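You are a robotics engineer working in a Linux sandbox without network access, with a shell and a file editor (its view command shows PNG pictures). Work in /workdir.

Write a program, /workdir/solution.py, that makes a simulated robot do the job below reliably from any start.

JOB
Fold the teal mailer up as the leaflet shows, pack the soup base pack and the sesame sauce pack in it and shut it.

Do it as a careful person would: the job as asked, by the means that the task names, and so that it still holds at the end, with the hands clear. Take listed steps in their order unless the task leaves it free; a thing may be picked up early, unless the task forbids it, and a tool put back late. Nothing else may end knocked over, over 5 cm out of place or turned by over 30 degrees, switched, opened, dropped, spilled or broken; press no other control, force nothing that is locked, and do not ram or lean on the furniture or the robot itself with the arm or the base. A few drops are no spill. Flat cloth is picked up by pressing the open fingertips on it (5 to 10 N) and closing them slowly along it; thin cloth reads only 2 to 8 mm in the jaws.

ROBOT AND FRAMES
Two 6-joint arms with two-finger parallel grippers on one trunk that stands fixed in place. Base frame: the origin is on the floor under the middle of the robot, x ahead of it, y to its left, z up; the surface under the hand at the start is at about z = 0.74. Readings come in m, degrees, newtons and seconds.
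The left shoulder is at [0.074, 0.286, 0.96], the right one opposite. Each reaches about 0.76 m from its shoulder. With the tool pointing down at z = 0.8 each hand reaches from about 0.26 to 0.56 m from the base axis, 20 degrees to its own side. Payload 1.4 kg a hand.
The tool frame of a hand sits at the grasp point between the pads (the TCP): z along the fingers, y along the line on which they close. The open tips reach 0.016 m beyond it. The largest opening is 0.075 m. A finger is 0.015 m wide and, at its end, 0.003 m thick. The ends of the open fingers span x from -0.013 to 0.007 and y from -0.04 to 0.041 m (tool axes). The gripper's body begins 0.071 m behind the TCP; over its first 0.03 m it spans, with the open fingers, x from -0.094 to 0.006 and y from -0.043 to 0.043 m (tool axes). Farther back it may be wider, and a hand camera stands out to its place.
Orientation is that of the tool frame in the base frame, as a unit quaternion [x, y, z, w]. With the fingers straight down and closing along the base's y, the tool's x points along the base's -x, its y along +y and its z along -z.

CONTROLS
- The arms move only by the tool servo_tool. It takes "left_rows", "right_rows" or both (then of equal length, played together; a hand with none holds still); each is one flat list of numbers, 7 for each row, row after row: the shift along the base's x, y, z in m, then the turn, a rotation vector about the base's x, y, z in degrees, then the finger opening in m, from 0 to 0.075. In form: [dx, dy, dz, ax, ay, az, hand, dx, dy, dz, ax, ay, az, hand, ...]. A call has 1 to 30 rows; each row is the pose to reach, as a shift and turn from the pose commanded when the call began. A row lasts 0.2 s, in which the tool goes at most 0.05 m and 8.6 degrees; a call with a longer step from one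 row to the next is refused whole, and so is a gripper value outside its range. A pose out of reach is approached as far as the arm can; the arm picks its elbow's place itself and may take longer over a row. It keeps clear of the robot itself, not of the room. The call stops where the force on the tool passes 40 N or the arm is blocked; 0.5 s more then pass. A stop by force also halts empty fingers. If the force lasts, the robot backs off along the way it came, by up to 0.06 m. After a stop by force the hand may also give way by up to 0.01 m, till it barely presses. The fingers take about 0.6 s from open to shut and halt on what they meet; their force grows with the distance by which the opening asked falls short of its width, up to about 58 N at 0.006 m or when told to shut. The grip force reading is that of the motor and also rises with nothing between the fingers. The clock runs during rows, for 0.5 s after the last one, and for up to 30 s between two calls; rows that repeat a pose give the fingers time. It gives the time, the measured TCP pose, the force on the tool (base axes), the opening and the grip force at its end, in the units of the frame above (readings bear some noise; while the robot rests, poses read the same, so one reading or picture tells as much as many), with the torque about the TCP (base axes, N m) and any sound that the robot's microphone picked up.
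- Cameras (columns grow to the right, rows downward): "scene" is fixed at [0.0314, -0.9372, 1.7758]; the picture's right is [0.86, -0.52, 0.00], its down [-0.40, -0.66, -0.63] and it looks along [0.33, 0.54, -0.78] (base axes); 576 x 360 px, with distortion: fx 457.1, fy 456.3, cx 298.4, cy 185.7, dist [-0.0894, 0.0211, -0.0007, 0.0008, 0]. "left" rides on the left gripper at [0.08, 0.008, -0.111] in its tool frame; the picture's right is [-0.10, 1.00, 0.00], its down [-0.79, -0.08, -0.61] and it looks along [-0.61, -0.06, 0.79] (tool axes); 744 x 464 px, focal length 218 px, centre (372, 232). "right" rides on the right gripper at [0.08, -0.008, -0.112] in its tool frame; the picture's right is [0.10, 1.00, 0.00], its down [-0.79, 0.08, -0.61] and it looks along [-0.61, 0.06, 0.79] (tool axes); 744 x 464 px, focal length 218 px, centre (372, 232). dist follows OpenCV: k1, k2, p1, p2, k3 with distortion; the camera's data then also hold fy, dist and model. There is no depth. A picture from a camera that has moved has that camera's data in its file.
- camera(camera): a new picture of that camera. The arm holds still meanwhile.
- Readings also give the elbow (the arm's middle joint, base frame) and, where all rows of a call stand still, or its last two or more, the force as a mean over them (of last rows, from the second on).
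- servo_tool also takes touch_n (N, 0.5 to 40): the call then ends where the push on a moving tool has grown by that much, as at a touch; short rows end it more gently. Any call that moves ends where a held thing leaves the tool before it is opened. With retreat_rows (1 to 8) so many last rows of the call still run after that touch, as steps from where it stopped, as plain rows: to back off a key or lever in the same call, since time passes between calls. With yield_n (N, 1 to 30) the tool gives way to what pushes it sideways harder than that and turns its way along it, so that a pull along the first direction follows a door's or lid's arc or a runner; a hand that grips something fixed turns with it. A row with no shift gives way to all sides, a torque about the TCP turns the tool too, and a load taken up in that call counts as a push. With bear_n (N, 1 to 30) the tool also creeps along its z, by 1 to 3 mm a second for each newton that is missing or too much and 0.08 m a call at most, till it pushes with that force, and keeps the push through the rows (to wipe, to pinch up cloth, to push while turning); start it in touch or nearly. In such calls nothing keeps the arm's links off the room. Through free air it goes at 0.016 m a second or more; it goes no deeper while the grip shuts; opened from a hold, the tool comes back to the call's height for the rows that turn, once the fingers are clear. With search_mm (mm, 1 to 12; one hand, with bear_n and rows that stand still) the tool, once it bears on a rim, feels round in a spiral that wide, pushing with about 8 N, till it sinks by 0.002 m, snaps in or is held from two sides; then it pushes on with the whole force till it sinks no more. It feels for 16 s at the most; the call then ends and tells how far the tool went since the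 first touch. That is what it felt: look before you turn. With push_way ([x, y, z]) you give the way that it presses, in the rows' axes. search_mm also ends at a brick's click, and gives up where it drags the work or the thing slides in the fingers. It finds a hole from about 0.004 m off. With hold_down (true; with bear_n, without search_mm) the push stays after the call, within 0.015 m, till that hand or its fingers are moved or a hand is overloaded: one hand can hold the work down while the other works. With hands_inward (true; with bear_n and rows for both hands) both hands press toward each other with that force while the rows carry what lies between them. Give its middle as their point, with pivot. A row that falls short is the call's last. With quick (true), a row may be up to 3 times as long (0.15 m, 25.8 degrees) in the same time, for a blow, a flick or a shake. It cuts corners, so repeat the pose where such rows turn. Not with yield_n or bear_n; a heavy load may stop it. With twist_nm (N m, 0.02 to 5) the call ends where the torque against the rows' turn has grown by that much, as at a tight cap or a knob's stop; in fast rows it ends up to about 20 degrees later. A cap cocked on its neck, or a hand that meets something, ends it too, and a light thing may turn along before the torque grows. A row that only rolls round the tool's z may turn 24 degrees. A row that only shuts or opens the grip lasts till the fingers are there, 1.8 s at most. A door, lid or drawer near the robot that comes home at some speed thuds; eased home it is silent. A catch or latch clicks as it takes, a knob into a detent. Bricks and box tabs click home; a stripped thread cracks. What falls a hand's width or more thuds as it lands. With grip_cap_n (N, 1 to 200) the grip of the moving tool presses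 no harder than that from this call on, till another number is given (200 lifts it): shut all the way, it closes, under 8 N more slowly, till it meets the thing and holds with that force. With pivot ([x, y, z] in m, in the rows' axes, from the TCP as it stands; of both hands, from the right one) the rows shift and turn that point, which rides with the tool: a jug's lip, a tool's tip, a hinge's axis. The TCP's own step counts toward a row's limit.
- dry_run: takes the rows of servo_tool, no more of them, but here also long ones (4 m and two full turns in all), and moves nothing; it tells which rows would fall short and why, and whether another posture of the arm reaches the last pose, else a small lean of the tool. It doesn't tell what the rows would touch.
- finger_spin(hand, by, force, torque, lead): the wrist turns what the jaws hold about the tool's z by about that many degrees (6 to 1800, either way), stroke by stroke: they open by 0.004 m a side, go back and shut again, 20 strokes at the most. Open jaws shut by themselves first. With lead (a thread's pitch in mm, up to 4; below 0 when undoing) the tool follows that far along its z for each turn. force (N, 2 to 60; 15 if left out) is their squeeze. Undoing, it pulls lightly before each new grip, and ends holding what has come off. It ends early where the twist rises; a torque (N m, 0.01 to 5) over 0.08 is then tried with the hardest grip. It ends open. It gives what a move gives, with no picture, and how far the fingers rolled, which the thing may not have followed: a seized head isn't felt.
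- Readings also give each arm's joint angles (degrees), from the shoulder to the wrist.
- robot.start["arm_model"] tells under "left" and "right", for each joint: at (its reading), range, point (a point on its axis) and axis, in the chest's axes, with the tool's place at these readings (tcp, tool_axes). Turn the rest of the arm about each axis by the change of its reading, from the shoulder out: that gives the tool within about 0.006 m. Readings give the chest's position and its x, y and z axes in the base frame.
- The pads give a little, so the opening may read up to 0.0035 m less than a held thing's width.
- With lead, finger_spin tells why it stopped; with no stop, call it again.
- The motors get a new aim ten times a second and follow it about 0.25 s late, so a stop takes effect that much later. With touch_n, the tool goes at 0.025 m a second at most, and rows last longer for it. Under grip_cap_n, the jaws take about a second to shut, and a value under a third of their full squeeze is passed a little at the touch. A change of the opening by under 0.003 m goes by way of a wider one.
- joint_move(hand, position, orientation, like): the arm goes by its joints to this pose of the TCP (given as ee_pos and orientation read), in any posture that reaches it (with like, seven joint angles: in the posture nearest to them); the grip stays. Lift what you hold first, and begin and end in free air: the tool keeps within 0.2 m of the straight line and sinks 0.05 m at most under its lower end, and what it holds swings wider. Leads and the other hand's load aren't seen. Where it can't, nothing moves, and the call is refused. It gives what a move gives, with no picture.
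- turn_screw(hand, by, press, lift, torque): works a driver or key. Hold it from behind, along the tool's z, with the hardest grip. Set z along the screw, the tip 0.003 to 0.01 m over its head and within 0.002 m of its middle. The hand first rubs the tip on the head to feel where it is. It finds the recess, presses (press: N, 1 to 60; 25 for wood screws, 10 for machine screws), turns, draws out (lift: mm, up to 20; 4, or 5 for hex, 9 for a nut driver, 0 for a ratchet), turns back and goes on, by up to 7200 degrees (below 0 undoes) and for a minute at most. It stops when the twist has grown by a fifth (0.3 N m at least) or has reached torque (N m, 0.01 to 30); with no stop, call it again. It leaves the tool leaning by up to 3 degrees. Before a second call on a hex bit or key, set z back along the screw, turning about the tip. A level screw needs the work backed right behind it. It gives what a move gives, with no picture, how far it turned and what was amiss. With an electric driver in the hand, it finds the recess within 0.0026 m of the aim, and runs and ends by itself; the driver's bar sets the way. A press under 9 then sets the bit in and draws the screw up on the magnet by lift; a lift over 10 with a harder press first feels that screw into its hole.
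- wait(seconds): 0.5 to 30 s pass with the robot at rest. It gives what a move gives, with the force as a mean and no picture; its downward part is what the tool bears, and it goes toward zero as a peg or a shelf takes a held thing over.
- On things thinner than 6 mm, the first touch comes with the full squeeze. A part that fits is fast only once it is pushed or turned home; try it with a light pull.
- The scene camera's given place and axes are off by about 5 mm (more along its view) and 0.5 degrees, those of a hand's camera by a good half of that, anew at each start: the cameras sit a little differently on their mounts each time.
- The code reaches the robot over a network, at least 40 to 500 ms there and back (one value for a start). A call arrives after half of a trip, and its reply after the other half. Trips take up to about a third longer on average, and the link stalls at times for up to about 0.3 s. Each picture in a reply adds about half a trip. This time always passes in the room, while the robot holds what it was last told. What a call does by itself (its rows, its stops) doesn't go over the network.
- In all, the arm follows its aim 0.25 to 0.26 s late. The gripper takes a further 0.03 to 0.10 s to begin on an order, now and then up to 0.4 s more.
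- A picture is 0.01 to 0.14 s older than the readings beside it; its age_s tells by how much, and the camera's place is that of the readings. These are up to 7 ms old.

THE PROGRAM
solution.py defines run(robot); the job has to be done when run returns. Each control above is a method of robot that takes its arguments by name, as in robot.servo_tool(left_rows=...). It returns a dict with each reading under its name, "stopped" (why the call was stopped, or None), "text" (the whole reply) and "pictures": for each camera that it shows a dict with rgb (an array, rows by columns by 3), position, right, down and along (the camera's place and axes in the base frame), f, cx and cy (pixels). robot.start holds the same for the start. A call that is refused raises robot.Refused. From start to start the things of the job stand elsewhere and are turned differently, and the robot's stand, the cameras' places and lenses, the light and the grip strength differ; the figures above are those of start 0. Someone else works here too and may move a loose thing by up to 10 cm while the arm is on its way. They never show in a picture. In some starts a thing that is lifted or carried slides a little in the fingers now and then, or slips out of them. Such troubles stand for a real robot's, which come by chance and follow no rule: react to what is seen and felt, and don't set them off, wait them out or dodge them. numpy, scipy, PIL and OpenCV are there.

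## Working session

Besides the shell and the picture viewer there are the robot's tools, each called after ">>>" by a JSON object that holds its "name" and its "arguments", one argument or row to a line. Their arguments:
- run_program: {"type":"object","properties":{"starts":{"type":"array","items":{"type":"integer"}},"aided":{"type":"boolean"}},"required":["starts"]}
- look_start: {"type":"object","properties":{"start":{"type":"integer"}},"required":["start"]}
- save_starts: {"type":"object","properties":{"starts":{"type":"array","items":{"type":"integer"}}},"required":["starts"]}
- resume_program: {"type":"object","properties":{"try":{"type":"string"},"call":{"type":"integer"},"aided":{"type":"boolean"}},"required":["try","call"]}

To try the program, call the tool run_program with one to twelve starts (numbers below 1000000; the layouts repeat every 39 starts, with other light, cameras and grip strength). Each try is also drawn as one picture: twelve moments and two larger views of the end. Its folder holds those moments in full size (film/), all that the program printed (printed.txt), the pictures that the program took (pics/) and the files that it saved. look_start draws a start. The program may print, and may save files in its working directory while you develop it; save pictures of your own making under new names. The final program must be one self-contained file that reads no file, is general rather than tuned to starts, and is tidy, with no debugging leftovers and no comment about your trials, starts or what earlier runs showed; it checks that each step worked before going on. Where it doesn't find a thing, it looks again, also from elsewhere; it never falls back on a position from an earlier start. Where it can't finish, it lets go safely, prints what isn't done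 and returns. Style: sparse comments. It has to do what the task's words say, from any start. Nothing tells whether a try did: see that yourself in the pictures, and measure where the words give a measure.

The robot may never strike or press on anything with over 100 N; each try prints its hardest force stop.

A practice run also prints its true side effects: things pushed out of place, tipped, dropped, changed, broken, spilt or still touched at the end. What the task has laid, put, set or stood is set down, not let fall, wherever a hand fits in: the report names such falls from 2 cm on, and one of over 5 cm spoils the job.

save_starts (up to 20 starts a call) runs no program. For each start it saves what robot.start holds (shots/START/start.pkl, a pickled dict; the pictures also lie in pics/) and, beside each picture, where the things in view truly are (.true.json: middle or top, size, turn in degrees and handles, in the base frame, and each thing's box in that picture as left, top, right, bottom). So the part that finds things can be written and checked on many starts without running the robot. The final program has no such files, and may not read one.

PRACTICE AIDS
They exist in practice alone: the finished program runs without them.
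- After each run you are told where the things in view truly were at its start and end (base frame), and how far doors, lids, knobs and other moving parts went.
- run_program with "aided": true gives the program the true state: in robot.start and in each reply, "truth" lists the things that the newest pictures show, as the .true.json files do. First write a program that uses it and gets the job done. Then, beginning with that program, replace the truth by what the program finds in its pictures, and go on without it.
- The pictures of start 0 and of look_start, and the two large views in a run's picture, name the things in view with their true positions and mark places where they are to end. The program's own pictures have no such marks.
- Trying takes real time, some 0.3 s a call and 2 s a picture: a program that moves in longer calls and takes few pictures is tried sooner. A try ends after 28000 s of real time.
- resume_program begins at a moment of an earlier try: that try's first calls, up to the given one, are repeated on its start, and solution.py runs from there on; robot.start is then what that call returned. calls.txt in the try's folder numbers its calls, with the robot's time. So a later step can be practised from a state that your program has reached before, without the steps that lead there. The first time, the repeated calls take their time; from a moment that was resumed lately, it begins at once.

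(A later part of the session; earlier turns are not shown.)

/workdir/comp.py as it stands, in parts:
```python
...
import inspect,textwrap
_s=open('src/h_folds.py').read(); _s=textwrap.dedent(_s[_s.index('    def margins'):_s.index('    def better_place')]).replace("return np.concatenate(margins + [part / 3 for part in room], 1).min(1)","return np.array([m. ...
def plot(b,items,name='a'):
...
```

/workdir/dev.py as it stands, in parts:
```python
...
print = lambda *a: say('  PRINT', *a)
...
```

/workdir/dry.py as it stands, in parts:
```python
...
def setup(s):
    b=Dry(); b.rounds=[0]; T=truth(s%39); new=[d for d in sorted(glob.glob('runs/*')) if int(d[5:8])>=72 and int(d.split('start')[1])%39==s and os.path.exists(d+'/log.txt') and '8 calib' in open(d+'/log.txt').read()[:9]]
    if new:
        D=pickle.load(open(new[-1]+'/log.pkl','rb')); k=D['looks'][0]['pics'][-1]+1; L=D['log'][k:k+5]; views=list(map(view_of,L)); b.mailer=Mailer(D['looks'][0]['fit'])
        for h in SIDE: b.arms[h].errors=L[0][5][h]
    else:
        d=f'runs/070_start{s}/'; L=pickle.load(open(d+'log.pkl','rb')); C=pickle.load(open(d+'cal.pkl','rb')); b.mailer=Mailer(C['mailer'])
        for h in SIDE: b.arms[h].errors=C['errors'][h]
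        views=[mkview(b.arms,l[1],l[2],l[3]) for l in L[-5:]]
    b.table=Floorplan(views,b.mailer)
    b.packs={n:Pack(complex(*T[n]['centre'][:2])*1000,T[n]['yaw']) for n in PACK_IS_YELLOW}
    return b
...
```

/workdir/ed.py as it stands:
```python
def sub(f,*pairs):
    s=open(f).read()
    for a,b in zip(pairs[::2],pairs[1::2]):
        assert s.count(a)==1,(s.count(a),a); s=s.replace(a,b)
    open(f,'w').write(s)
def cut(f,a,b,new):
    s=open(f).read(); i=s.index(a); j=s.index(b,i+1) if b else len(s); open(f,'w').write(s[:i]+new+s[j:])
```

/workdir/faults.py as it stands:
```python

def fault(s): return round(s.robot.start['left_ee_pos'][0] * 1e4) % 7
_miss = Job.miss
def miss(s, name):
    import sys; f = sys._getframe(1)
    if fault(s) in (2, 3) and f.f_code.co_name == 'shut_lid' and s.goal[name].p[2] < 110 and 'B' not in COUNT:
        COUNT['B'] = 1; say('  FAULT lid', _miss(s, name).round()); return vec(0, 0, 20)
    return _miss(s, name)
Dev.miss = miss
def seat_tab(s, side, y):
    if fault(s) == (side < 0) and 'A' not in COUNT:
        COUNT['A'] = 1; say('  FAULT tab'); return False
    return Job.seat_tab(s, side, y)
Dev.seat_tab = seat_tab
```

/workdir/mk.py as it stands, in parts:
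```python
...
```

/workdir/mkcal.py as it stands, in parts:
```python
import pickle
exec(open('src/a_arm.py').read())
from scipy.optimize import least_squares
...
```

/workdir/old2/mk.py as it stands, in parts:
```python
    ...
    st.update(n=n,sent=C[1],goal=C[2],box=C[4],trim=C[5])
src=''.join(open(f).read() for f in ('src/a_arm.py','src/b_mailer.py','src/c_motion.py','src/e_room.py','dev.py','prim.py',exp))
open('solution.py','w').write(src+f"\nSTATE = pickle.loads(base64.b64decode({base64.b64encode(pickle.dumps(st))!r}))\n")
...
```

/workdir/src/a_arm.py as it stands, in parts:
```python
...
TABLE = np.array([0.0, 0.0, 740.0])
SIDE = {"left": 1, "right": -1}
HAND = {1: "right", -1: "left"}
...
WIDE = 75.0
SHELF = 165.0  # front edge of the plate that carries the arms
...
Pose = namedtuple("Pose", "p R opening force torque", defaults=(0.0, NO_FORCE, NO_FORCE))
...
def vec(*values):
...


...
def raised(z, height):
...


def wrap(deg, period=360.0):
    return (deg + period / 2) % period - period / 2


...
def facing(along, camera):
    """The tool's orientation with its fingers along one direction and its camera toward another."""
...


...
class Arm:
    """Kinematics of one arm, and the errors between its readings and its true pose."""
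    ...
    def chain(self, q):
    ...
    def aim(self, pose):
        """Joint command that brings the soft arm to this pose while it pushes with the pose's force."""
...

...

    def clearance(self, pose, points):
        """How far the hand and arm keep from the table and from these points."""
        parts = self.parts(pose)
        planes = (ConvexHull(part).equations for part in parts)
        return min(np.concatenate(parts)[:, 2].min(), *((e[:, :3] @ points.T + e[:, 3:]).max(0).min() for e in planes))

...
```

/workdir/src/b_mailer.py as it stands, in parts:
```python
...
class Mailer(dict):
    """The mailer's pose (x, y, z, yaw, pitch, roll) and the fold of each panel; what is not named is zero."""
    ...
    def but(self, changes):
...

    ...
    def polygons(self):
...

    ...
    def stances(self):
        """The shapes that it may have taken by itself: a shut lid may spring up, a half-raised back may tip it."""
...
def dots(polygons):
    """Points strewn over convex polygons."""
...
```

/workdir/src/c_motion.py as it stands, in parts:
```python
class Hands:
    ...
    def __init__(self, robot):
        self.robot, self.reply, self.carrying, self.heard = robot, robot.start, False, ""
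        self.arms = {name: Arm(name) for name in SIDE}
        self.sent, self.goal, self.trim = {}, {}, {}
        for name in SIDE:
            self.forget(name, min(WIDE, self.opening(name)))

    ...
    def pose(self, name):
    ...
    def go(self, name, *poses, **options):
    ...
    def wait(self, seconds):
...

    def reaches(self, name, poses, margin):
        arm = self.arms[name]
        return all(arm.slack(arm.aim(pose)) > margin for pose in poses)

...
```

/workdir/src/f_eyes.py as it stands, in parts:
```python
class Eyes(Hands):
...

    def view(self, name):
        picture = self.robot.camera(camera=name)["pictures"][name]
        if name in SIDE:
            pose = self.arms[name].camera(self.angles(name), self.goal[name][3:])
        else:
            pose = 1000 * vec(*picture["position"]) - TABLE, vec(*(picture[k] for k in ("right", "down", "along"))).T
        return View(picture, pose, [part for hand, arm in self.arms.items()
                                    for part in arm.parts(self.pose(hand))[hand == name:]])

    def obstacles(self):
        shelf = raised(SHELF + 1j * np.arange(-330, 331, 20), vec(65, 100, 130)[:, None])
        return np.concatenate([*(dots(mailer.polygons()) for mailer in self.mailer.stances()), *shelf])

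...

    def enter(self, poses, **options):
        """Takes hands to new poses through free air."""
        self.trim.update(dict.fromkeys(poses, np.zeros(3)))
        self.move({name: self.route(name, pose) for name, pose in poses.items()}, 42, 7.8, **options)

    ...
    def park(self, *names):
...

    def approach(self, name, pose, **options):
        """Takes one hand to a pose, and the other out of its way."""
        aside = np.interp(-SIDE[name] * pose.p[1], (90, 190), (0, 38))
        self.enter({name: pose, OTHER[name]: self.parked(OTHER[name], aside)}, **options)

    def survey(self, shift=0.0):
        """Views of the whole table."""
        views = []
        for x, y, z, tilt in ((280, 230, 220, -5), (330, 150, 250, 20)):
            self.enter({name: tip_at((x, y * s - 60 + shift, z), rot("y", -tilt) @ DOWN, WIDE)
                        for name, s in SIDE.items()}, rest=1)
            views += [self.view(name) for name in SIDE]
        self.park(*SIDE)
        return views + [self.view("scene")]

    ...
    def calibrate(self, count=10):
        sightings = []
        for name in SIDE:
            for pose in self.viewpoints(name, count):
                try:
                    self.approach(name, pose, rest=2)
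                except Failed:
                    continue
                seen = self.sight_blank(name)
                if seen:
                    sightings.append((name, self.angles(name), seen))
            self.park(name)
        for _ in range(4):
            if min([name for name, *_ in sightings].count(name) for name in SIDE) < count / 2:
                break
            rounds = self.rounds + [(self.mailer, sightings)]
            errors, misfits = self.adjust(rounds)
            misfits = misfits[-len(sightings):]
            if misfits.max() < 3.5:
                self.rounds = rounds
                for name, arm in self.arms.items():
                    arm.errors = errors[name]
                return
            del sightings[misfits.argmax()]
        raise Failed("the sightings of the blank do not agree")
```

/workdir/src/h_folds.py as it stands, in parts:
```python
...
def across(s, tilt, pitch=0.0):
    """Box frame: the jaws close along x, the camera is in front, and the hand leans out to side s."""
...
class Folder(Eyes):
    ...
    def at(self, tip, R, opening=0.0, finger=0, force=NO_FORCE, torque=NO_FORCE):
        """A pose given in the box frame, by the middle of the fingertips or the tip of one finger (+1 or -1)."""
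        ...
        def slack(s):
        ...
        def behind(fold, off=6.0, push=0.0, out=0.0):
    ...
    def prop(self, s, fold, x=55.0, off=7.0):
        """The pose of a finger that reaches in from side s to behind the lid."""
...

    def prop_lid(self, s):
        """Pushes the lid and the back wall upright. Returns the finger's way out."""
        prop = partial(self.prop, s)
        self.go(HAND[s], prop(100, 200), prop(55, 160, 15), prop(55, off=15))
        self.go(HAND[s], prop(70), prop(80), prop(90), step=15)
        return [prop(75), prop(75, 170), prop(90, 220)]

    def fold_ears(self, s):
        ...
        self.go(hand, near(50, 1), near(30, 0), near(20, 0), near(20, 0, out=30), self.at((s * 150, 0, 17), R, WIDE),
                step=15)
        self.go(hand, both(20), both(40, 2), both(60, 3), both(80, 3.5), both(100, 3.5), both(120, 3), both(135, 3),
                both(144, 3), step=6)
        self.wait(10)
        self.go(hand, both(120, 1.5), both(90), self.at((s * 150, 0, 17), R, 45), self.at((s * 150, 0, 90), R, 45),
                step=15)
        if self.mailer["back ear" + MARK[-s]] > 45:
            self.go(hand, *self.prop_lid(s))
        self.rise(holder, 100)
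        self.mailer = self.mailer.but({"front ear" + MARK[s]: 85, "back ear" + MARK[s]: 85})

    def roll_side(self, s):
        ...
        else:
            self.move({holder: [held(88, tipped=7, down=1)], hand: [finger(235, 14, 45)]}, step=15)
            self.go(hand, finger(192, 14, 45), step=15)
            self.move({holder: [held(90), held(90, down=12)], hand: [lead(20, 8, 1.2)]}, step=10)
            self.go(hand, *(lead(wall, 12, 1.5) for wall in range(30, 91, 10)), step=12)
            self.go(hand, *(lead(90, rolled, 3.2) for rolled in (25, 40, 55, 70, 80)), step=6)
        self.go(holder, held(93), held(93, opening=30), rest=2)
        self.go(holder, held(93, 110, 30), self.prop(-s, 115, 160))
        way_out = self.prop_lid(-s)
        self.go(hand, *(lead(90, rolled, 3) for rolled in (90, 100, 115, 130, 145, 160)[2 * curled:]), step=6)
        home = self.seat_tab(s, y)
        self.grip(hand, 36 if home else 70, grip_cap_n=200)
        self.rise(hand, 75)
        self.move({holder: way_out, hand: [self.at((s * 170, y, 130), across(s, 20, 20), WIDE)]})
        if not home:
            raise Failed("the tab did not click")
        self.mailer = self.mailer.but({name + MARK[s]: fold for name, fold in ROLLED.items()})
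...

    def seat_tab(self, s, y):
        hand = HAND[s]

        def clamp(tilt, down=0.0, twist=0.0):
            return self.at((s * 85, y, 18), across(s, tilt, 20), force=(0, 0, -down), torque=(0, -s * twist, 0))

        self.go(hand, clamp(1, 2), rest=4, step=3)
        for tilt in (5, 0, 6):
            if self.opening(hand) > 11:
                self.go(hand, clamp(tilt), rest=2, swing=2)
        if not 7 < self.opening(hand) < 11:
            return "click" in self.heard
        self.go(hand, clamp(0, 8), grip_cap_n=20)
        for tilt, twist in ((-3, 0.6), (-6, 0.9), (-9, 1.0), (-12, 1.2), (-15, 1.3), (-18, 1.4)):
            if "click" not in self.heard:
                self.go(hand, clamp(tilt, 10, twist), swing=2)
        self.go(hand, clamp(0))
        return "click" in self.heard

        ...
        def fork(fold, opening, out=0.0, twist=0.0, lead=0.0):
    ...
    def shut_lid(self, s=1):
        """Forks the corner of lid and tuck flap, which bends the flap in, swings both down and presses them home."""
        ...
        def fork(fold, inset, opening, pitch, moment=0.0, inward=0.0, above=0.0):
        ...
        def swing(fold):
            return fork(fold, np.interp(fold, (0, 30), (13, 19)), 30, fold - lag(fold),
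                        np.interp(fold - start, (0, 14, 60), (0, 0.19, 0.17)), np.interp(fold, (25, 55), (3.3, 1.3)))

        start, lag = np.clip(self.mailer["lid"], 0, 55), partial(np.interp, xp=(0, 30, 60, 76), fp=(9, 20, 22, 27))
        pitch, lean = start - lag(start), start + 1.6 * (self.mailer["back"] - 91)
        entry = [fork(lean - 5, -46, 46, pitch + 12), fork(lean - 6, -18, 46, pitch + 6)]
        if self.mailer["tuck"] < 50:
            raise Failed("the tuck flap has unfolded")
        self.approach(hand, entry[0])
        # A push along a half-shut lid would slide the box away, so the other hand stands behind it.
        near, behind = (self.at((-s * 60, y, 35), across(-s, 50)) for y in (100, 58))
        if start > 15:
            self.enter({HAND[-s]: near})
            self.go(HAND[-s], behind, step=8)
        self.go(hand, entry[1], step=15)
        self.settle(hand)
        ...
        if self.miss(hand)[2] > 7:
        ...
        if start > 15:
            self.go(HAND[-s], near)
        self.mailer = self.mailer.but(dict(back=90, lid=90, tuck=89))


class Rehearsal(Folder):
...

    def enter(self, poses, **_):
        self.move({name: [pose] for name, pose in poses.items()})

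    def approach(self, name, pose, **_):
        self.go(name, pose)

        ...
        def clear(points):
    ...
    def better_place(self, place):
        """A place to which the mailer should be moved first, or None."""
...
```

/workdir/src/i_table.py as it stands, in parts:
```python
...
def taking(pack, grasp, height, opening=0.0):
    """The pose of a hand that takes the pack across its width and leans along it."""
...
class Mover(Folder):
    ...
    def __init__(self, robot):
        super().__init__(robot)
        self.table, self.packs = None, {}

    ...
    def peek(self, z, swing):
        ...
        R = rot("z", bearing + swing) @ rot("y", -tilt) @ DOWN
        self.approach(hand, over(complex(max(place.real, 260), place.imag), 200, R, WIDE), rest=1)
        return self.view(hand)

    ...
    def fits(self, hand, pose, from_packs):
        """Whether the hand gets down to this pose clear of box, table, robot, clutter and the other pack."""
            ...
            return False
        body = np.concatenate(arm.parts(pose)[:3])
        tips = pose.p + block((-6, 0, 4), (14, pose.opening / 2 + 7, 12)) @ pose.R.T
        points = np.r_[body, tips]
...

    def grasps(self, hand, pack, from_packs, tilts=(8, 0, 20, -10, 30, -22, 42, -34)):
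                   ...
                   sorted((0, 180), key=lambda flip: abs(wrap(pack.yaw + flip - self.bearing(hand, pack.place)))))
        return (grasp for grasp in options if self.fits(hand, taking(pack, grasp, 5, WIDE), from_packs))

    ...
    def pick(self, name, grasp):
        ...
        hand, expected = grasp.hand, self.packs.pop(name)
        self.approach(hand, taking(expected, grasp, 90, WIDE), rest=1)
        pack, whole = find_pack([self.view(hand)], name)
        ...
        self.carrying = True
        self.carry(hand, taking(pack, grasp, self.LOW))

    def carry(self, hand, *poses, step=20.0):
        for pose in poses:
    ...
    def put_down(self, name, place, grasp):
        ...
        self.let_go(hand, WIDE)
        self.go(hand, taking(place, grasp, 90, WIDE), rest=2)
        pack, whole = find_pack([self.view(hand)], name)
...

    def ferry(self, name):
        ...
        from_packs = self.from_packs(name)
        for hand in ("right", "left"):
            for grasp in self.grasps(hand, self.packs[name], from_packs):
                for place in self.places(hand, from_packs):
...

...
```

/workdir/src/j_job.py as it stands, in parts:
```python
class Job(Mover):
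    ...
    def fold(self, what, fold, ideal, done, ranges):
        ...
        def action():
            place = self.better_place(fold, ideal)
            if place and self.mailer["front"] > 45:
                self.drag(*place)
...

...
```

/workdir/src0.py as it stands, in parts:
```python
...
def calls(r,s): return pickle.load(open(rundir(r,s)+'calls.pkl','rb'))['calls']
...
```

```bash
cd /workdir && python3 - <<'E'
from src0 import *
import re,os
rows=[]
for d in sorted(glob.glob('runs/07[3-9]*')):
    r,s=map(int,re.findall(r'\d+',d))
    if not os.path.exists(d+'/calls.pkl'): continue
    for c in calls(r,s):
        for h in c['hands']:
            rp=c['reply']; P=Pose(1000*np.array(rp[h+'_ee_pos'])-TABLE,Rotation.from_quat(rp[h+'_orientation']).as_matrix(),1000*rp[h+'_opening'])
            if P.p[0]>330: continue
            parts=Arm(h).parts(P)[:5]; X=np.concatenate([np.linspace(a,b,8) for p in parts for a in p for b in p]); X=X[X[:,2]<135]
            if len(X): k=X[:,0].argmin(); rows.append((round(X[k,0]),round(X[k,1]),round(X[k,2]),r,s,c['n'],h[0],c['at'][0],"robot's body" in rp['text']))
for x in sorted(rows)[:28]: print(x)
print([x for x in rows if x[-1]])
E
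```

```text
(135, 266, 133, 73, 6, 259, 'l', 'back_off:1589', False)
(137, 185, 134, 73, 6, 257, 'l', 'enter:866', True)
(137, 186, 133, 73, 6, 258, 'l', 'back_off:1588', False)
(138, 307, 134, 73, 33, 276, 'l', 'back_off:1589', False)
(140, -360, 132, 73, 6, 257, 'r', 'enter:866', True)
(140, -360, 132, 73, 6, 260, 'r', 'back_off:1588', False)
(141, 256, 134, 73, 6, 238, 'l', 'back_off:1589', False)
(141, 265, 134, 73, 6, 278, 'l', 'back_off:1589', False)
(143, -442, 132, 73, 6, 261, 'r', 'back_off:1589', False)
(144, 179, 133, 73, 6, 276, 'l', 'enter:866', True)
(144, 179, 133, 73, 6, 277, 'l', 'back_off:1588', False)
(144, 270, 134, 73, 33, 275, 'l', 'back_off:1588', False)
(145, -380, 134, 73, 6, 236, 'r', 'enter:866', True)
(145, -380, 134, 73, 6, 239, 'r', 'back_off:1588', False)
(145, -373, 133, 73, 6, 276, 'r', 'enter:866', True)
(145, -372, 133, 73, 6, 279, 'r', 'back_off:1588', False)
(145, 184, 135, 73, 6, 236, 'l', 'enter:866', True)
(145, 270, 134, 73, 33, 274, 'l', 'enter:866', True)
(146, -454, 134, 73, 6, 280, 'r', 'back_off:1589', False)
(146, -370, 133, 73, 33, 277, 'r', 'back_off:1588', False)
(146, 179, 132, 73, 6, 237, 'l', 'back_off:1588', False)
(147, -455, 135, 73, 6, 240, 'r', 'back_off:1589', False)
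(147, -371, 133, 73, 33, 274, 'r', 'enter:866', True)
(148, -404, 131, 73, 33, 278, 'r', 'back_off:1589', False)
(152, 26, 134, 75, 56, 376, 'l', 'back_off:1632', False)
(152, 260, 135, 73, 33, 294, 'l', 'enter:866', False)
(153, -379, 135, 73, 33, 294, 'r', 'enter:866', False)
(153, -375, 133, 73, 33, 254, 'r', 'enter:866', False)
[(145, 270, 134, 73, 33, 274, 'l', 'enter:866', True), (147, -371, 133, 73, 33, 274, 'r', 'enter:866', True), (145, 184, 135, 73, 6, 236, 'l', 'enter:866', True), (145, -380, 134, 73, 6, 236, 'r', 'enter:866', True), (137, 185, 134, 73, 6, 257, 'l', 'enter:866', True), (140, -360, 132, 73, 6, 257, 'r', 'enter:866', True), (144, 179, 133, 73, 6, 276, 'l', 'enter:866', True), (145, -373, 133, 73, 6, 276, 'r', 'enter:866', True), (157, 21, 118, 75, 56, 363, 'l', 'take_front:1052', True), (154, 20, 116, 75, 56, 375, 'l', 'take_front:1052', True), (157, 19, 114, 75, 56, 387, 'l', 'take_front:1052', True), (157, 178, 134, 76, 76, 77, 'r', 'pick:1572', True), (159, 176, 133, 76, 76, 92, 'r', 'pick:1572', True), (156, 174, 134, 76, 76, 107, 'r', 'pick:1572', True), (159, 175, 134, 76, 76, 122, 'r', 'pick:1572', True), (159, 176, 132, 76, 76, 137, 'r', 'pick:1572', True)]
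```

```bash
cd /workdir && python3 - <<'E'
from ed import *
sub('src/c_motion.py','''        self.sent, self.goal, self.trim = {}, {}, {}
''','''        self.sent, self.goal, self.trim, self.resting = {}, {}, {}, 0.0
''','''    def reaches(self, name''','''    def come_to_rest(self):
        """Waits until the soft arms have stopped swinging."""
        for _ in range(8):
            before, self.resting = self.resting, vec(*map(self.angles, SIDE))
            if np.abs(self.resting - before).max() < 0.25:
                break
            self.wait(0.5)

    def reaches(self, name''')
sub('src/f_eyes.py','''    def view(self, name):
''','''    def view(self, name):
        self.come_to_rest()
''','''                        for name, s in SIDE.items()}, rest=1)
            views += [self.view(name) for name in SIDE]
        self.park''','''                        for name, s in SIDE.items()})
            views += [self.view(name) for name in SIDE]
        self.park''','SIDE.items()}, rest=1)','SIDE.items()})','self.approach(name, pose, rest=2)','self.approach(name, pose)',
'''        shelf = raised(SHELF + 1j * np.arange(-330, 331, 20), vec(65, 100, 130)[:, None])
        return np.concatenate([*(dots(mailer.polygons()) for mailer in self.mailer.stances()), *shelf])''',
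'''        return np.concatenate([SHELF_EDGE, *(dots(mailer.polygons()) for mailer in self.mailer.stances())])''',
'''    def enter(self, poses, **options):''','''    def enter(self, poses):''','42, 7.8, **options)','42, 7.8, rest=1)',
'''def approach(self, name, pose, **options):''','''def approach(self, name, pose):''','aside)}, **options)','aside)})')
sub('src/a_arm.py','''def wrap(deg''','''SHELF_EDGE = raised(SHELF + 1j * np.arange(-330, 331, 20), vec(65, 100, 135)[:, None]).reshape(-1, 3)


def wrap(deg''','''    def clearance(self, pose, points):
        """How far the hand and arm keep from the table and from these points."""''','''    def clearance(self, pose, points, floor=0.0):
        """How far the hand and arm keep from these points and above this level."""''','[:, 2].min(), *((e','[:, 2].min() - floor, *((e')
sub('src/h_folds.py','''    def enter(self, poses, **_):''','''    def enter(self, poses):''','''    def approach(self, name, pose, **_):''','''    def approach(self, name, pose):''',
'''    def prop_lid(self, s):''','''    def prop_lid(self, s, fold):''','prop(70), prop(80), prop(90), step=15','prop(70), prop(80), prop(fold), step=15','*self.prop_lid(s))','*self.prop_lid(s, 83))','self.prop_lid(-s)','self.prop_lid(-s, 90)')
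sub('src/i_table.py','200, R, WIDE), rest=1)','200, R, WIDE))','90, WIDE), rest=1)','90, WIDE))','90, WIDE), rest=2)','90, WIDE))',
'self.table, self.packs = None, {}','self.table, self.packs, self.missed = None, {}, []',
'''        body = np.concatenate(arm.parts(pose)[:3])
''','''        if arm.clearance(Pose(*arm.chain(arm.aim(pose))[:2], pose.opening), SHELF_EDGE, -np.inf) < 0:
            return False
        body = np.concatenate(arm.parts(pose)[:3])
''','''        return (grasp for grasp in options if self.fits(hand, taking(pack, grasp, 5, WIDE), from_packs))''',
'''        return (grasp for grasp in sorted(options, key=self.missed.count)
                if self.fits(hand, taking(pack, grasp, 5, WIDE), from_packs))''',
'''        self.approach(hand, taking(expected''','''        self.missed.append(grasp)
        self.approach(hand, taking(expected''','''        self.carry(hand, taking(pack, grasp, self.LOW))
''','''        self.carry(hand, taking(pack, grasp, self.LOW))
        self.missed.clear()
''','''        for hand in ("right", "left"):
''','''        for hand in sorted(("right", "left"), key=lambda hand: sum(grasp.hand == hand for grasp in self.missed) // 3):
''')
E
grep -n "rest=" src/f_eyes.py src/i_table.py; python3 tr.py 76 44 466 503
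```

```text
src/f_eyes.py:48:        self.move({name: self.route(name, pose) for name, pose in poses.items()}, 42, 7.8, rest=1)
src/i_table.py:124:        self.grip(hand, 0, rest=5, grip_cap_n=12)
src/i_table.py:202:        self.go(hand, finger(track[-1] + short * ways[-1], 0, 2 * ways[-1], 2), step=8, rest=2)
467 enter r(3,48,205) m(0,-0,2) F(1,-2,-1) o46 l(-424,-159,191) m(0,-1,1) F(-1,2,2) o74 | tu=73 w+=89 w-=84 t+=81 ba=88 t-=80 be+=89 i+=99 o+=90 be-=89 i-=99 
468 shut_li r(4,47,178) m(1,1,0) F(-4,5,2) o46 | 
469 settle r(3,47,178) m(0,1,0) F(-0,0,-0) o46 | 
470 shut_li r(2,37,146) m(-1,-5,-3) F(4,-8,1) o40 | tu=110 li=4 
471 shut_li r(2,-32,93) m(-1,-2,-2) F(-1,1,3) o30 | li=60 fr=84 w-=88 fe+=89 ba=91 fe-=89 
472 shut_li r(2,-38,70) m(-1,0,1) F(0,-0,3) o30 | tu=105 li=76 
473 shut_li r(1,-37,73) m(0,0,0) F(-0,-1,1) o30 | y=2 tu=103 li=74 
474 shut_li r(6,-60,162) m(3,-2,-6) F(-0,0,-3) o40 | y=5 tu=73 li=42 
475 back_of l(-424,-159,191) m(-0,0,0) F(1,0,0) o74 | 
476 back_of l(-423,-159,261) m(1,0,0) F(1,-4,-2) o74 | 
477 back_of r(7,-61,162) m(4,-2,-6) F(-0,1,-1) o70 | 
478 back_of r(33,-82,223) m(3,-0,-5) F(0,1,-2) o70 | 
479 enter l(-190,-33,149) m(-1,-0,-1) F(1,-2,2) o74 r(193,-9,148) m(2,-2,-2) F(0,-0,-1) o74 | o-=90 
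482 enter l(-123,-59,222) m(-2,-1,-3) F(-0,-0,-2) o74 r(128,-43,221) m(0,-1,-4) F(0,1,1) o74 | 
485 enter r(4,-61,159) m(1,-0,-4) F(1,-1,-1) o46 l(-421,-166,192) m(2,1,2) F(0,-0,-0) o74 | y=-1 
486 enter l(-63,98,37) m(-3,-2,2) F(0,7,-1) o0 | 
487 shut_li l(-61,58,34) m(-1,-0,-1) F(2,6,-2) o0 | 
488 shut_li r(4,-44,140) m(1,-2,-4) F(3,-2,-0) o46 | 
489 settle r(3,-42,144) m(-0,0,-0) F(1,-1,-0) o46 | 
490 shut_li r(7,-23,118) m(4,0,-4) F(1,-2,1) o40 | tu=91 
491 shut_li r(8,-36,88) m(5,-6,-8) F(0,1,3) o30 | y=6 ya=5 tu=83 li=68 
492 shut_li r(9,-40,67) m(6,-2,-3) F(1,-3,4) o30 | fr=91 li=80 
493 shut_li r(6,-47,74) m(3,-0,-1) F(2,-3,1) o34 | tu=72 li=83 
494 shut_li r(6,-46,70) m(3,2,7) F(1,-2,16) o33 | tu=45 li=86 
496 shut_li r(5,-46,158) m(2,1,-2) F(1,0,-1) o34 | tu=58 li=54 
497 shut_li l(-59,99,37) m(1,-1,2) F(-1,-10,2) o0 | 
498 enter l(-188,-38,146) m(-0,1,-4) F(0,2,-0) o75 r(193,-12,148) m(2,-1,-2) F(0,1,0) o74 | 
501 enter l(-121,-64,223) m(-1,-0,-2) F(-1,-4,-3) o75 r(131,-46,222) m(2,-1,-3) F(-0,-2,0) o74 | 
```

```bash
cd /workdir && python3 - <<'E'
from ed import *
sub('src/h_folds.py','''            return fork(fold, np.interp(fold, (0, 30), (13, 19)), 30, fold - lag(fold),
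                        np.interp(fold - start, (0, 14, 60), (0, 0.19, 0.17)), np.interp(fold, (25, 55), (3.3, 1.3)))

        start, lag = np.clip(self.mailer["lid"], 0, 55), partial(np.interp, xp=(0, 30, 60, 76), fp=(9, 20, 22, 27))
        pitch, lean = start - lag(start), start + 1.6 * (self.mailer["back"] - 91)
''','''            stage = np.interp(fold, (start, 58, 76), (0, 58, 76))
            lag = np.interp(stage, (0, 30, 60, 76), (9, 20, 22, 27))
            moment = np.interp(fold - start, (0, 14 + start / 2, 60), (0, 0.19, 0.17))
            return fork(fold, np.interp(stage, (0, 30), (13, 19)), 30, fold - lag, moment, np.interp(stage, (25, 55), (3.3, 1.3)))

        start = np.clip(self.mailer["lid"], 0, 52)
        pitch, lean = start - 9, start + 1.6 * (self.mailer["back"] - 91)
''','self.at((-s * 60, y, 35), across(-s, 50))','self.at((-s * 10, y, 35), across(-s, 40, -25))')
sub('src/j_job.py','''            place = self.better_place(fold, ideal)
            if place and self.mailer["front"] > 45:''','''            place = self.mailer["lid"] < 20 and self.better_place(fold, ideal)
            if place and self.mailer["front"] > 45:''')
E
python3 - <<'E'
import sys; sys.argv=['x']
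from dry import *
C=calls(76,44); m=[c for c in C if c['n']==485][0]['mailer']; print({k:round(v) for k,v in m.items()})
for lid in (0,42,53):
  for x in (385,405,430):
    b=setup(5); b.mailer=Mailer(m).but(dict(lid=lid,x=x)); b.locked={1,-1}; b.packs={}; b.park(*SIDE); b.low={}
    try: b.shut_lid()
    except Failed as e: print(e)
    print(lid,x,b.low)
E
```

```text
{'x': 425, 'y': -44, 'yaw': -94, 'front': 84, 'back': 93, 'floor': 0, 'front ear+': 91, 'back ear+': 91, 'front ear-': 91, 'back ear-': 91, 'outer+': 90, 'top+': 82, 'inner+': 98, 'outer-': 90, 'top-': 82, 'inner-': 98, 'tuck': 75, 'wing+': 90, 'wing-': 89, 'lid': 40}Traceback (most recent call last):
  File "<stdin>", line 6, in <module>
  File "/workdir/dry.py", line 65, in setup
    d=f'runs/070_start{s}/'; L=pickle.load(open(d+'log.pkl','rb')); C=pickle.load(open(d+'cal.pkl','rb')); b.mailer=Mailer(C['mailer'])
                                           ~~~~^^^^^^^^^^^^^^^^^^
FileNotFoundError: [Errno 2] No such file or directory: 'runs/070_start5/log.pkl'
```

```bash
cd /workdir && ls runs | awk -F_ '{print $1}' | uniq -c | tail -8; sed -i "s/'8 calib' in open(d+'\/log.txt').read()\[:9\]/'calib' in open(d+'\/log.txt').read()[:22]/" dry.py; python3 - <<'E'
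import sys; sys.argv=['x']
from dry import *
C=calls(76,44); m=[c for c in C if c['n']==485][0]['mailer']
for lid in (0,42,53):
  for x in (385,405,430):
    b=setup(5); b.mailer=Mailer(m).but(dict(lid=lid,x=x)); b.locked={1,-1}; b.packs={}; b.park(*SIDE); b.low={}
    try: b.shut_lid()
    except Failed as e: print(e)
    print(lid,x,b.low)
E
```

```text
      1 069
      8 070
      2 071
      2 072
     12 073
      1 074
     12 075
     12 076
0 385 {}
0 405 {}
0 430 {}
the left hand cannot reach that far
42 385 {}
the left hand cannot reach that far
42 405 {}
the left hand cannot reach that far
42 430 {}
the left hand cannot reach that far
53 385 {}
the left hand cannot reach that far
53 405 {}
the left hand cannot reach that far
53 430 {}
```

```bash
cd /workdir && python3 - <<'E'
import sys; sys.argv=['x']
from dry import *
C=calls(76,44); m=[c for c in C if c['n']==485][0]['mailer']; b=setup(5); A=b.arms['left']
for name,R in [('a50',across(-1,50)),('a60,-10',across(-1,60,-10)),*[(f'f{y},{z}',facing((1,y,z),(0,-1,0))) for y in (0,-0.15,-0.3) for z in (-0.4,-0.8)],*[(f'u{y},{z}',facing((1,y,z),(0,0,1))) for y in (0,-0.15,-0.3) for z in (-0.4,-0.8)]]:
  for tx in (-10,-35):
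    out=[]
    for x in (385,405,430):
        b.mailer=Mailer(m).but(dict(lid=35,x=x))
        out.append(round(min(A.slack(A.aim(b.at((tx,y,35),R))) for y in (85,58))))
    print(name,tx,out,round(A.clearance(b.at((tx,58,35),R),dots(b.mailer.polygons()))))
E
```

```text
a50 -10 [41, 35, 16] 0
a50 -35 [40, 37, 20] 0
a60,-10 -10 [28, 26, -3] 0
a60,-10 -35 [28, 27, -2] 2
f0,-0.4 -10 [24, 24, 23] 0
f0,-0.4 -35 [23, 22, 22] 0
f0,-0.8 -10 [39, 36, 18] 0
f0,-0.8 -35 [38, 38, 21] 0
f-0.15,-0.4 -10 [20, 17, -11] 4
f-0.15,-0.4 -35 [19, 16, -12] 6
f-0.15,-0.8 -10 [27, 7, -17] 4
f-0.15,-0.8 -35 [29, 12, -14] 5
f-0.3,-0.4 -10 [-13, -30, -52] 5
f-0.3,-0.4 -35 [-14, -32, -54] 6
f-0.3,-0.8 -10 [-8, -24, -44] 5
f-0.3,-0.8 -35 [-5, -21, -42] 6
u0,-0.4 -10 [-10, -8, -6] -31
u0,-0.4 -35 [-4, -2, 0] -31
u0,-0.8 -10 [1, 3, 5] -13
u0,-0.8 -35 [6, 7, 9] -10
u-0.15,-0.4 -10 [10, 12, 14] -31
u-0.15,-0.4 -35 [18, 19, 19] -31
u-0.15,-0.8 -10 [15, 17, 18] -12
u-0.15,-0.8 -35 [20, 21, 23] -8
u-0.3,-0.4 -10 [18, -3, -23] -32
u-0.3,-0.4 -35 [18, -5, -26] -32
u-0.3,-0.8 -10 [29, 15, -12] -10
u-0.3,-0.8 -35 [32, 17, -11] -3
```

```bash
cd /workdir && python3 - <<'E'
from ed import *
sub('src/h_folds.py','self.at((-s * 10, y, 35), across(-s, 40, -25)) for y in (100, 58)','self.at((0, y, 44), across(-s, 50)) for y in (85, 58)')
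E
python3 - <<'E'
import sys; sys.argv=['x']
from dry import *
C=calls(76,44); m=[c for c in C if c['n']==485][0]['mailer']
for lid in (25,42,53):
  for x in (385,405,430):
    b=setup(5); b.mailer=Mailer(m).but(dict(lid=lid,x=x)); b.locked={1,-1}; b.packs={}; b.park(*SIDE); b.low={}
    try: b.shut_lid()
    except Failed as e: print(e)
    print(lid,x,b.low)
E
for i in "37 26 33" "11 17 19" "14 15 30" "36 21 16"; do python3 dry.py 3 $i & done; wait
```

```text
25 385 {':enter<shut_lid': {'l:lid': 7, 'l:tuck': 13, 'l:wing-': 7}}
25 405 {':enter<shut_lid': {'l:lid': 7, 'l:tuck': 13, 'l:wing-': 7}}
25 430 {':enter<shut_lid': {'l:lid': 7, 'l:tuck': 13, 'l:wing-': 7}}
42 385 {':enter<shut_lid': {'l:lid': 2, 'l:tuck': 6, 'l:wing-': 7}}
42 405 {':enter<shut_lid': {'l:lid': 2, 'l:tuck': 6, 'l:wing-': 7}}
42 430 {':enter<shut_lid': {'l:lid': 2, 'l:tuck': 6, 'l:wing-': 7}}
53 385 {}
53 405 {}
53 430 {}
36  r8>470-500j r42>330-530j [-44>11@375-22j,-134].. [8] 35 275 8
21  r8>420-450j r42>375-565j [-39>11@375-22j,-134]. [13] 30 219 6
16  r8>400-585j r30>330-685j [-112>9@375-52j,-134]... [11] 42 341 8
37  r8>420-465j r30>280-500j [-56>8@365-32j,-137].... [6] 49 422 11
    set the packs :put_down<w rx=177
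26  r-22>420-450j l8>380+30j r8>285-485j [-65>8@365-42j,-140]... [6] 52 401 10
    set the packs :put_down<w rx=170
    set the packs :let_go<put_down rx=170
33  l-10>380+0j r8>420-450j r42>435-580j [-33>7@355-32j,-140]..... [6] 64 499 11
14  r0>420-450j RAKE l-10>395+15j r8>345-550j [-106>9@375-22j,-134].... [10] 65 554 15
15  l8>380+0j r8>420-480j l42>380+0j r8>345-575j [-232>11@375-22j,-134]..... [8] 73 569 13
30  r8>330-620j l42>380+0j r8>460-605j [-135>9@375-22j,-134].... [11] 59 452 6
11  r-22>430-515j l20>380+0j r8>295-515j [-70>10@375-22j,-134].... [10] 57 432 12
17  r30>420-450j l8>380+0j r8>535-395j [-177>6@345-72j,-143]...... [4] 70 579 15
19  r8>390-640j RAKE r42>350-720j [-210>9@425-72j,-137]..... [7] 61 534 8
```

```bash
cd /workdir && python3 - <<'E'
from ed import *
sub('src/h_folds.py','near, behind = (self.at((0, y, 44), across(-s, 50)) for y in (85, 58))','behind = [self.at((-s * x, y, 44), across(-s, 50)) for x, y in ((130, 85), (0, 80), (0, 58))]',
'''            self.enter({HAND[-s]: near})
            self.go(HAND[-s], behind, step=8)''','''            self.enter({HAND[-s]: behind[0]})
            self.go(HAND[-s], *behind[1:], step=12)''','self.go(HAND[-s], near)','self.go(HAND[-s], *behind[1::-1])')
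cut('faults.py','def seat_tab',None,'')
sub('faults.py','in (2, 3)','in (1, 2, 3)')
E
python3 - <<'E'
import sys; sys.argv=['x']
from dry import *
C=calls(76,44); m=[c for c in C if c['n']==485][0]['mailer']
for lid in (25,42,53):
  for x in (385,430):
    b=setup(5); b.mailer=Mailer(m).but(dict(lid=lid,x=x)); b.locked={1,-1}; b.packs={}; b.park(*SIDE); b.low={}
    try: b.shut_lid()
    except Failed as e: print(e)
    print(lid,x,b.low)
E
python3 dry.py 30 17; python3 mk.py tries=3 limit=1900 x=faults.py
```

```text
25 385 {}
25 430 {}
42 385 {}
42 430 {}
53 385 {}
53 430 {}
17  r30>420-450j l8>380+0j r8>535-395j [-177>6@345-72j,-143]...... [4] [4] [4] [-3>11@365-22j,-137] [-60>9@405-45j,-97] [-3>9@385-35j,-88] [9] [-2>8@395-25j,-100] r8 r8 [-4>10@405-45j,-94] [16] [9] [8] 313 2802 35
    put the soup b:pack_in<action r:floor=7 r:front=10
```

>>> {"name": "run_program", "arguments": {
  "starts": [61,62,63,67,68,70,71,73,94,95,115,45],
  "aided": true
}}

```text
start 61: the program ran to its end; ended at 1213 s after 575 calls; force stops 0; side effects: none; picture: runs/077_start61/film.png
truly, at the start (base frame, m): teal mailer middle [0.383, -0.143, 0.741], turned -102.0 degrees; soup base pack middle [0.399, 0.137, 0.748], turned -157.0 degrees; teal mailer inside top [0.387, -0.144, 0.743], turned -102.0 degrees; sesame sauce pack middle [0.575, 0.073, 0.748], turned -116.0 degrees; teal mailer front wall middle [0.304, -0.126, 0.741], turned to 0.0 degrees (shut 90.0, open 0.0); teal mailer right outer wall middle [0.358, -0.259, 0.741], turned to -0.0 degrees (shut 90.0, open 0.0); teal mailer right front ear middle [0.282, -0.232, 0.741], turned to -0.0 degrees (shut 90.0, open 0.0); teal mailer right wall top middle [0.351, -0.291, 0.741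], turned to -0.0 degrees (shut 90.0, open 0.0); teal mailer back wall middle [0.462, -0.16, 0.741], turned to -0.0 degrees (shut 90.0, open 0.0); teal mailer right back ear middle [0.438, -0.265, 0.741], turned to 0.0 degrees (shut 90.0, open 0.0); teal mailer right inner wall middle [0.344, -0.322, 0.741], turned to -0.0 degrees (shut 90.0, open 0.0); teal mailer left front ear middle [0.327, -0.021, 0.741], turned to -0.0 degrees (shut 90.0, open 0.0); teal mailer left outer wall middle [0.407, -0.028, 0.741], turned to -0.0 degrees (shut 90.0, open 0.0); teal mailer left back ear middle [0.483, -0.055, 0.741], turned to 0.0 degrees (shut 90.0, open 0.0); teal mailer lid middle [0.54, -0.177, 0.741], turned to -0.0 degrees (shut 90.0, open 0.0); teal mailer right lid wing middle [0.519, -0.273, 0.741], turned to 0.0 degrees (shut 90.0, open 0.0)
truly, at the end (base frame, m): teal mailer middle [0.43, -0.042, 0.741], turned -96.0 degrees; teal mailer right wall top middle [0.421, -0.126, 0.801], turned to 79.4 degrees (shut 90.0, open 0.0); teal mailer left wall top middle [0.439, 0.043, 0.801], turned to 79.4 degrees (shut 90.0, open 0.0); teal mailer right front ear middle [0.388, -0.123, 0.772], turned to 89.4 degrees (shut 90.0, open 0.0); teal mailer left front ear middle [0.407, 0.046, 0.772], turned to 89.4 degrees (shut 90.0, open 0.0); teal mailer right lid wing middle [0.423, -0.118, 0.777], turned to 90.4 degrees (shut 90.0, open 0.0); teal mailer right outer wall middle [0.42, -0.13, 0.771], turned to 89.6 degrees (shut 90.0, open 0.0); teal mailer right inner wall middle [0.421, -0.123, 0.773], turned to 99.8 degrees (shut 90.0, open 0.0); teal mailer left lid wing middle [0.44, 0.035, 0.777], turned to 89.0 degrees (shut 90.0, open 0.0); teal mailer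 left inner wall middle [0.439, 0.039, 0.773], turned to 99.7 degrees (shut 90.0, open 0.0); teal mailer left outer wall middle [0.44, 0.046, 0.771], turned to 89.6 degrees (shut 90.0, open 0.0); teal mailer lid middle [0.43, -0.042, 0.798], turned to 91.4 degrees (shut 90.0, open 0.0); teal mailer front wall middle [0.375, -0.036, 0.77], turned to 82.6 degrees (shut 90.0, open 0.0); teal mailer tuck flap middle [0.381, -0.036, 0.77], turned to 88.0 degrees (shut 90.0, open 0.0); teal mailer back wall middle [0.481, -0.047, 0.771], turned to 91.3 degrees (shut 90.0, open 0.0); leaflet middle [0.766, -0.157, 0.873], turned -93.0 degrees
truly, parts that move: teal mailer front wall turns from 90 (shut) to 0 (open) degrees: 0 at the start, 0 to 141.3 on the way, 82.6 at the end; teal mailer right outer wall turns from 90 (shut) to 0 (open) degrees: -0 at the start, -0 to 90.4 on the way, 89.6 at the end; teal mailer right front ear turns from 90 (shut) to 0 (open) degrees: -0 at the start, -10 to 149.8 on the way, 89.4 at the end; teal mailer right wall top turns from 90 (shut) to 0 (open) degrees: -0 at the start, -0.1 to 96.2 on the way, 79.4 at the end; teal mailer back wall turns from 90 (shut) to 0 (open) degrees: -0 at the start, -0 to 91.3 on the way, 91.3 at the end; teal mailer right back ear turns from 90 (shut) to 0 (open) degrees: 0 at the start, -1.1 to 141.7 on the way, 89.4 at the end; teal mailer right inner wall turns from 90 (shut) to 0 (open) degrees: -0 at the start, -0 to 113.3 on the way, 99.8 at the end; teal mailer left front ear turns from 90 (shut) to 0 (open) degrees: -0 at the start, -10 to 146 on the way, 89.4 at the end

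start 62: the program ran to its end; ended at 1349 s after 611 calls; force stops 0; side effects: none; picture: runs/077_start62/film.png
truly, at the start (base frame, m): teal mailer middle [0.373, -0.156, 0.741], turned -100.0 degrees; soup base pack middle [0.322, 0.146, 0.748], turned 165.0 degrees; teal mailer inside top [0.377, -0.156, 0.743], turned -100.0 degrees; sesame sauce pack middle [0.503, 0.069, 0.748], turned 110.0 degrees; teal mailer front wall middle [0.294, -0.142, 0.741], turned to 0.0 degrees (shut 90.0, open 0.0); teal mailer left front ear middle [0.314, -0.036, 0.741], turned to -0.0 degrees (shut 90.0, open 0.0); teal mailer right front ear middle [0.276, -0.248, 0.741], turned to -0.0 degrees (shut 90.0, open 0.0); teal mailer left outer wall middle [0.394, -0.04, 0.741], turned to -0.0 degrees (shut 90.0, open 0.0); teal mailer right outer wall middle [0.353, -0.272, 0.741], turned to -0.0 degrees (shut 90.0, open 0.0); teal mailer back wall middle [0.453, -0.17, 0.741], turned to -0.0 degrees (shut 90.0, open 0.0); teal mailer left wall top middle [0.4, -0.007, 0.741], turned to -0.0 degrees (shut 90.0, open 0.0); teal mailer right wall top middle [0.347, -0.304, 0.741], turned to -0.0 degrees (shut 90.0, open 0.0); teal mailer left back ear middle [0.47, -0.064, 0.741], turned to 0.0 degrees (shut 90.0, open 0.0); teal mailer right back ear middle [0.433, -0.276, 0.741], turned to 0.0 degrees (shut 90.0, open 0.0); teal mailer left inner wall middle [0.405, 0.024, 0.741], turned to -0.0 degrees (shut 90.0, open 0.0); teal mailer right inner wall middle [0.341, -0.336, 0.741], turned to -0.0 degrees (shut 90.0, open 0.0)
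truly, at the end (base frame, m): teal mailer right wall top middle [0.419, -0.137, 0.801], turned to 80.5 degrees (shut 90.0, open 0.0); teal mailer left wall top middle [0.435, 0.033, 0.801], turned to 80.3 degrees (shut 90.0, open 0.0); teal mailer right front ear middle [0.387, -0.134, 0.772], turned to 89.4 degrees (shut 90.0, open 0.0); teal mailer left front ear middle [0.402, 0.036, 0.772], turned to 89.4 degrees (shut 90.0, open 0.0); teal mailer right lid wing middle [0.421, -0.129, 0.777], turned to 90.8 degrees (shut 90.0, open 0.0); teal mailer right outer wall middle [0.419, -0.14, 0.771], turned to 89.6 degrees (shut 90.0, open 0.0); teal mailer right inner wall middle [0.419, -0.133, 0.773], turned to 98.7 degrees (shut 90.0, open 0.0); teal mailer left lid wing middle [0.435, 0.025, 0.777], turned to 89.1 degrees (shut 90.0, open 0.0); teal mailer left inner wall middle [0.434, 0.029, 0.773], turned to 98.9 degrees (shut 90.0, open 0.0); teal mailer left outer wall middle [0.435, 0.036, 0.771], turned to 89.6 degrees (shut 90.0, open 0.0); teal mailer lid middle [0.427, -0.052, 0.798], turned to 91.3 degrees (shut 90.0, open 0.0); teal mailer front wall middle [0.372, -0.047, 0.771], turned to 83.6 degrees (shut 90.0, open 0.0); teal mailer tuck flap middle [0.378, -0.048, 0.77], turned to 88.1 degrees (shut 90.0, open 0.0); teal mailer back wall middle [0.477, -0.057, 0.771], turned to 91.3 degrees (shut 90.0, open 0.0); leaflet middle [0.771, -0.106, 0.873], turned -90.0 degrees
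truly, parts that move: teal mailer front wall turns from 90 (shut) to 0 (open) degrees: 0 at the start, 0 to 142 on the way, 83.6 at the end; teal mailer left front ear turns from 90 (shut) to 0 (open) degrees: -0 at the start, -11.6 to 148.9 on the way, 89.4 at the end; teal mailer right front ear turns from 90 (shut) to 0 (open) degrees: -0 at the start, -11.6 to 148.1 on the way, 89.4 at the end; teal mailer left outer wall turns from 90 (shut) to 0 (open) degrees: -0 at the start, -0.2 to 90.4 on the way, 89.6 at the end; teal mailer right outer wall turns from 90 (shut) to 0 (open) degrees: -0 at the start, -0 to 90.4 on the way, 89.6 at the end; teal mailer back wall turns from 90 (shut) to 0 (open) degrees: -0 at the start, -0 to 91.3 on the way, 91.3 at the end; teal mailer left wall top turns from 90 (shut) to 0 (open) degrees: -0 at the start, -0.6 to 98.1 on the way, 80.3 at the end; teal mailer right wall top turns from 90 (shut) to 0 (open) degrees: -0 at the start, -0 to 97.8 on the way, 80.5 at the end

start 63: the program ran to its end; ended at 1335 s after 600 calls; force stops 0; side effects: none; picture: runs/077_start63/film.png
truly, at the start (base frame, m): teal mailer middle [0.378, -0.252, 0.741], turned -103.0 degrees; soup base pack middle [0.312, -0.002, 0.748], turned -120.0 degrees; teal mailer inside top [0.381, -0.253, 0.743], turned -103.0 degrees; sesame sauce pack middle [0.464, 0.075, 0.748], turned 176.0 degrees; teal mailer front wall middle [0.299, -0.233, 0.741], turned to 0.0 degrees (shut 90.0, open 0.0); teal mailer right front ear middle [0.276, -0.338, 0.741], turned to -0.0 degrees (shut 90.0, open 0.0); teal mailer left front ear middle [0.325, -0.129, 0.741], turned to -0.0 degrees (shut 90.0, open 0.0); teal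 mailer right outer wall middle [0.351, -0.367, 0.741], turned to -0.0 degrees (shut 90.0, open 0.0); teal mailer left outer wall middle [0.404, -0.137, 0.741], turned to -0.0 degrees (shut 90.0, open 0.0); teal mailer back wall middle [0.457, -0.27, 0.741], turned to -0.0 degrees (shut 90.0, open 0.0); teal mailer right wall top middle [0.343, -0.399, 0.741], turned to -0.0 degrees (shut 90.0, open 0.0); teal mailer left wall top middle [0.412, -0.105, 0.741], turned to -0.0 degrees (shut 90.0, open 0.0); teal mailer right back ear middle [0.431, -0.374, 0.741], turned to 0.0 degrees (shut 90.0, open 0.0); teal mailer left back ear middle [0.48, -0.165, 0.741], turned to 0.0 degrees (shut 90.0, open 0.0); teal mailer right inner wall middle [0.336, -0.43, 0.741], turned to -0.0 degrees (shut 90.0, open 0.0); teal mailer left inner wall middle [0.419, -0.074, 0.741], turned to -0.0 degrees (shut 90.0, open 0.0)
truly, at the end (base frame, m): teal mailer middle [0.426, -0.045, 0.741], turned -96.0 degrees; teal mailer right wall top middle [0.418, -0.129, 0.801], turned to 80.7 degrees (shut 90.0, open 0.0); teal mailer left wall top middle [0.434, 0.04, 0.801], turned to 81.1 degrees (shut 90.0, open 0.0); teal mailer right front ear middle [0.385, -0.126, 0.772], turned to 89.5 degrees (shut 90.0, open 0.0); teal mailer left front ear middle [0.401, 0.043, 0.772], turned to 89.5 degrees (shut 90.0, open 0.0); teal mailer right lid wing middle [0.419, -0.121, 0.777], turned to 90.9 degrees (shut 90.0, open 0.0); teal mailer right inner wall middle [0.418, -0.126, 0.773], turned to 98.5 degrees (shut 90.0, open 0.0); teal mailer right outer wall middle [0.417, -0.133, 0.771], turned to 89.6 degrees (shut 90.0, open 0.0); teal mailer left lid wing middle [0.434, 0.032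, 0.777], turned to 89.0 degrees (shut 90.0, open 0.0); teal mailer left inner wall middle [0.434, 0.037, 0.773], turned to 98.1 degrees (shut 90.0, open 0.0); teal mailer left outer wall middle [0.434, 0.044, 0.771], turned to 89.6 degrees (shut 90.0, open 0.0); teal mailer lid middle [0.426, -0.045, 0.798], turned to 91.4 degrees (shut 90.0, open 0.0); teal mailer front wall middle [0.371, -0.039, 0.77], turned to 82.4 degrees (shut 90.0, open 0.0); teal mailer tuck flap middle [0.377, -0.04, 0.77], turned to 88.0 degrees (shut 90.0, open 0.0); teal mailer back wall middle [0.476, -0.049, 0.771], turned to 91.3 degrees (shut 90.0, open 0.0); leaflet middle [0.78, -0.212, 0.873], turned -98.0 degrees
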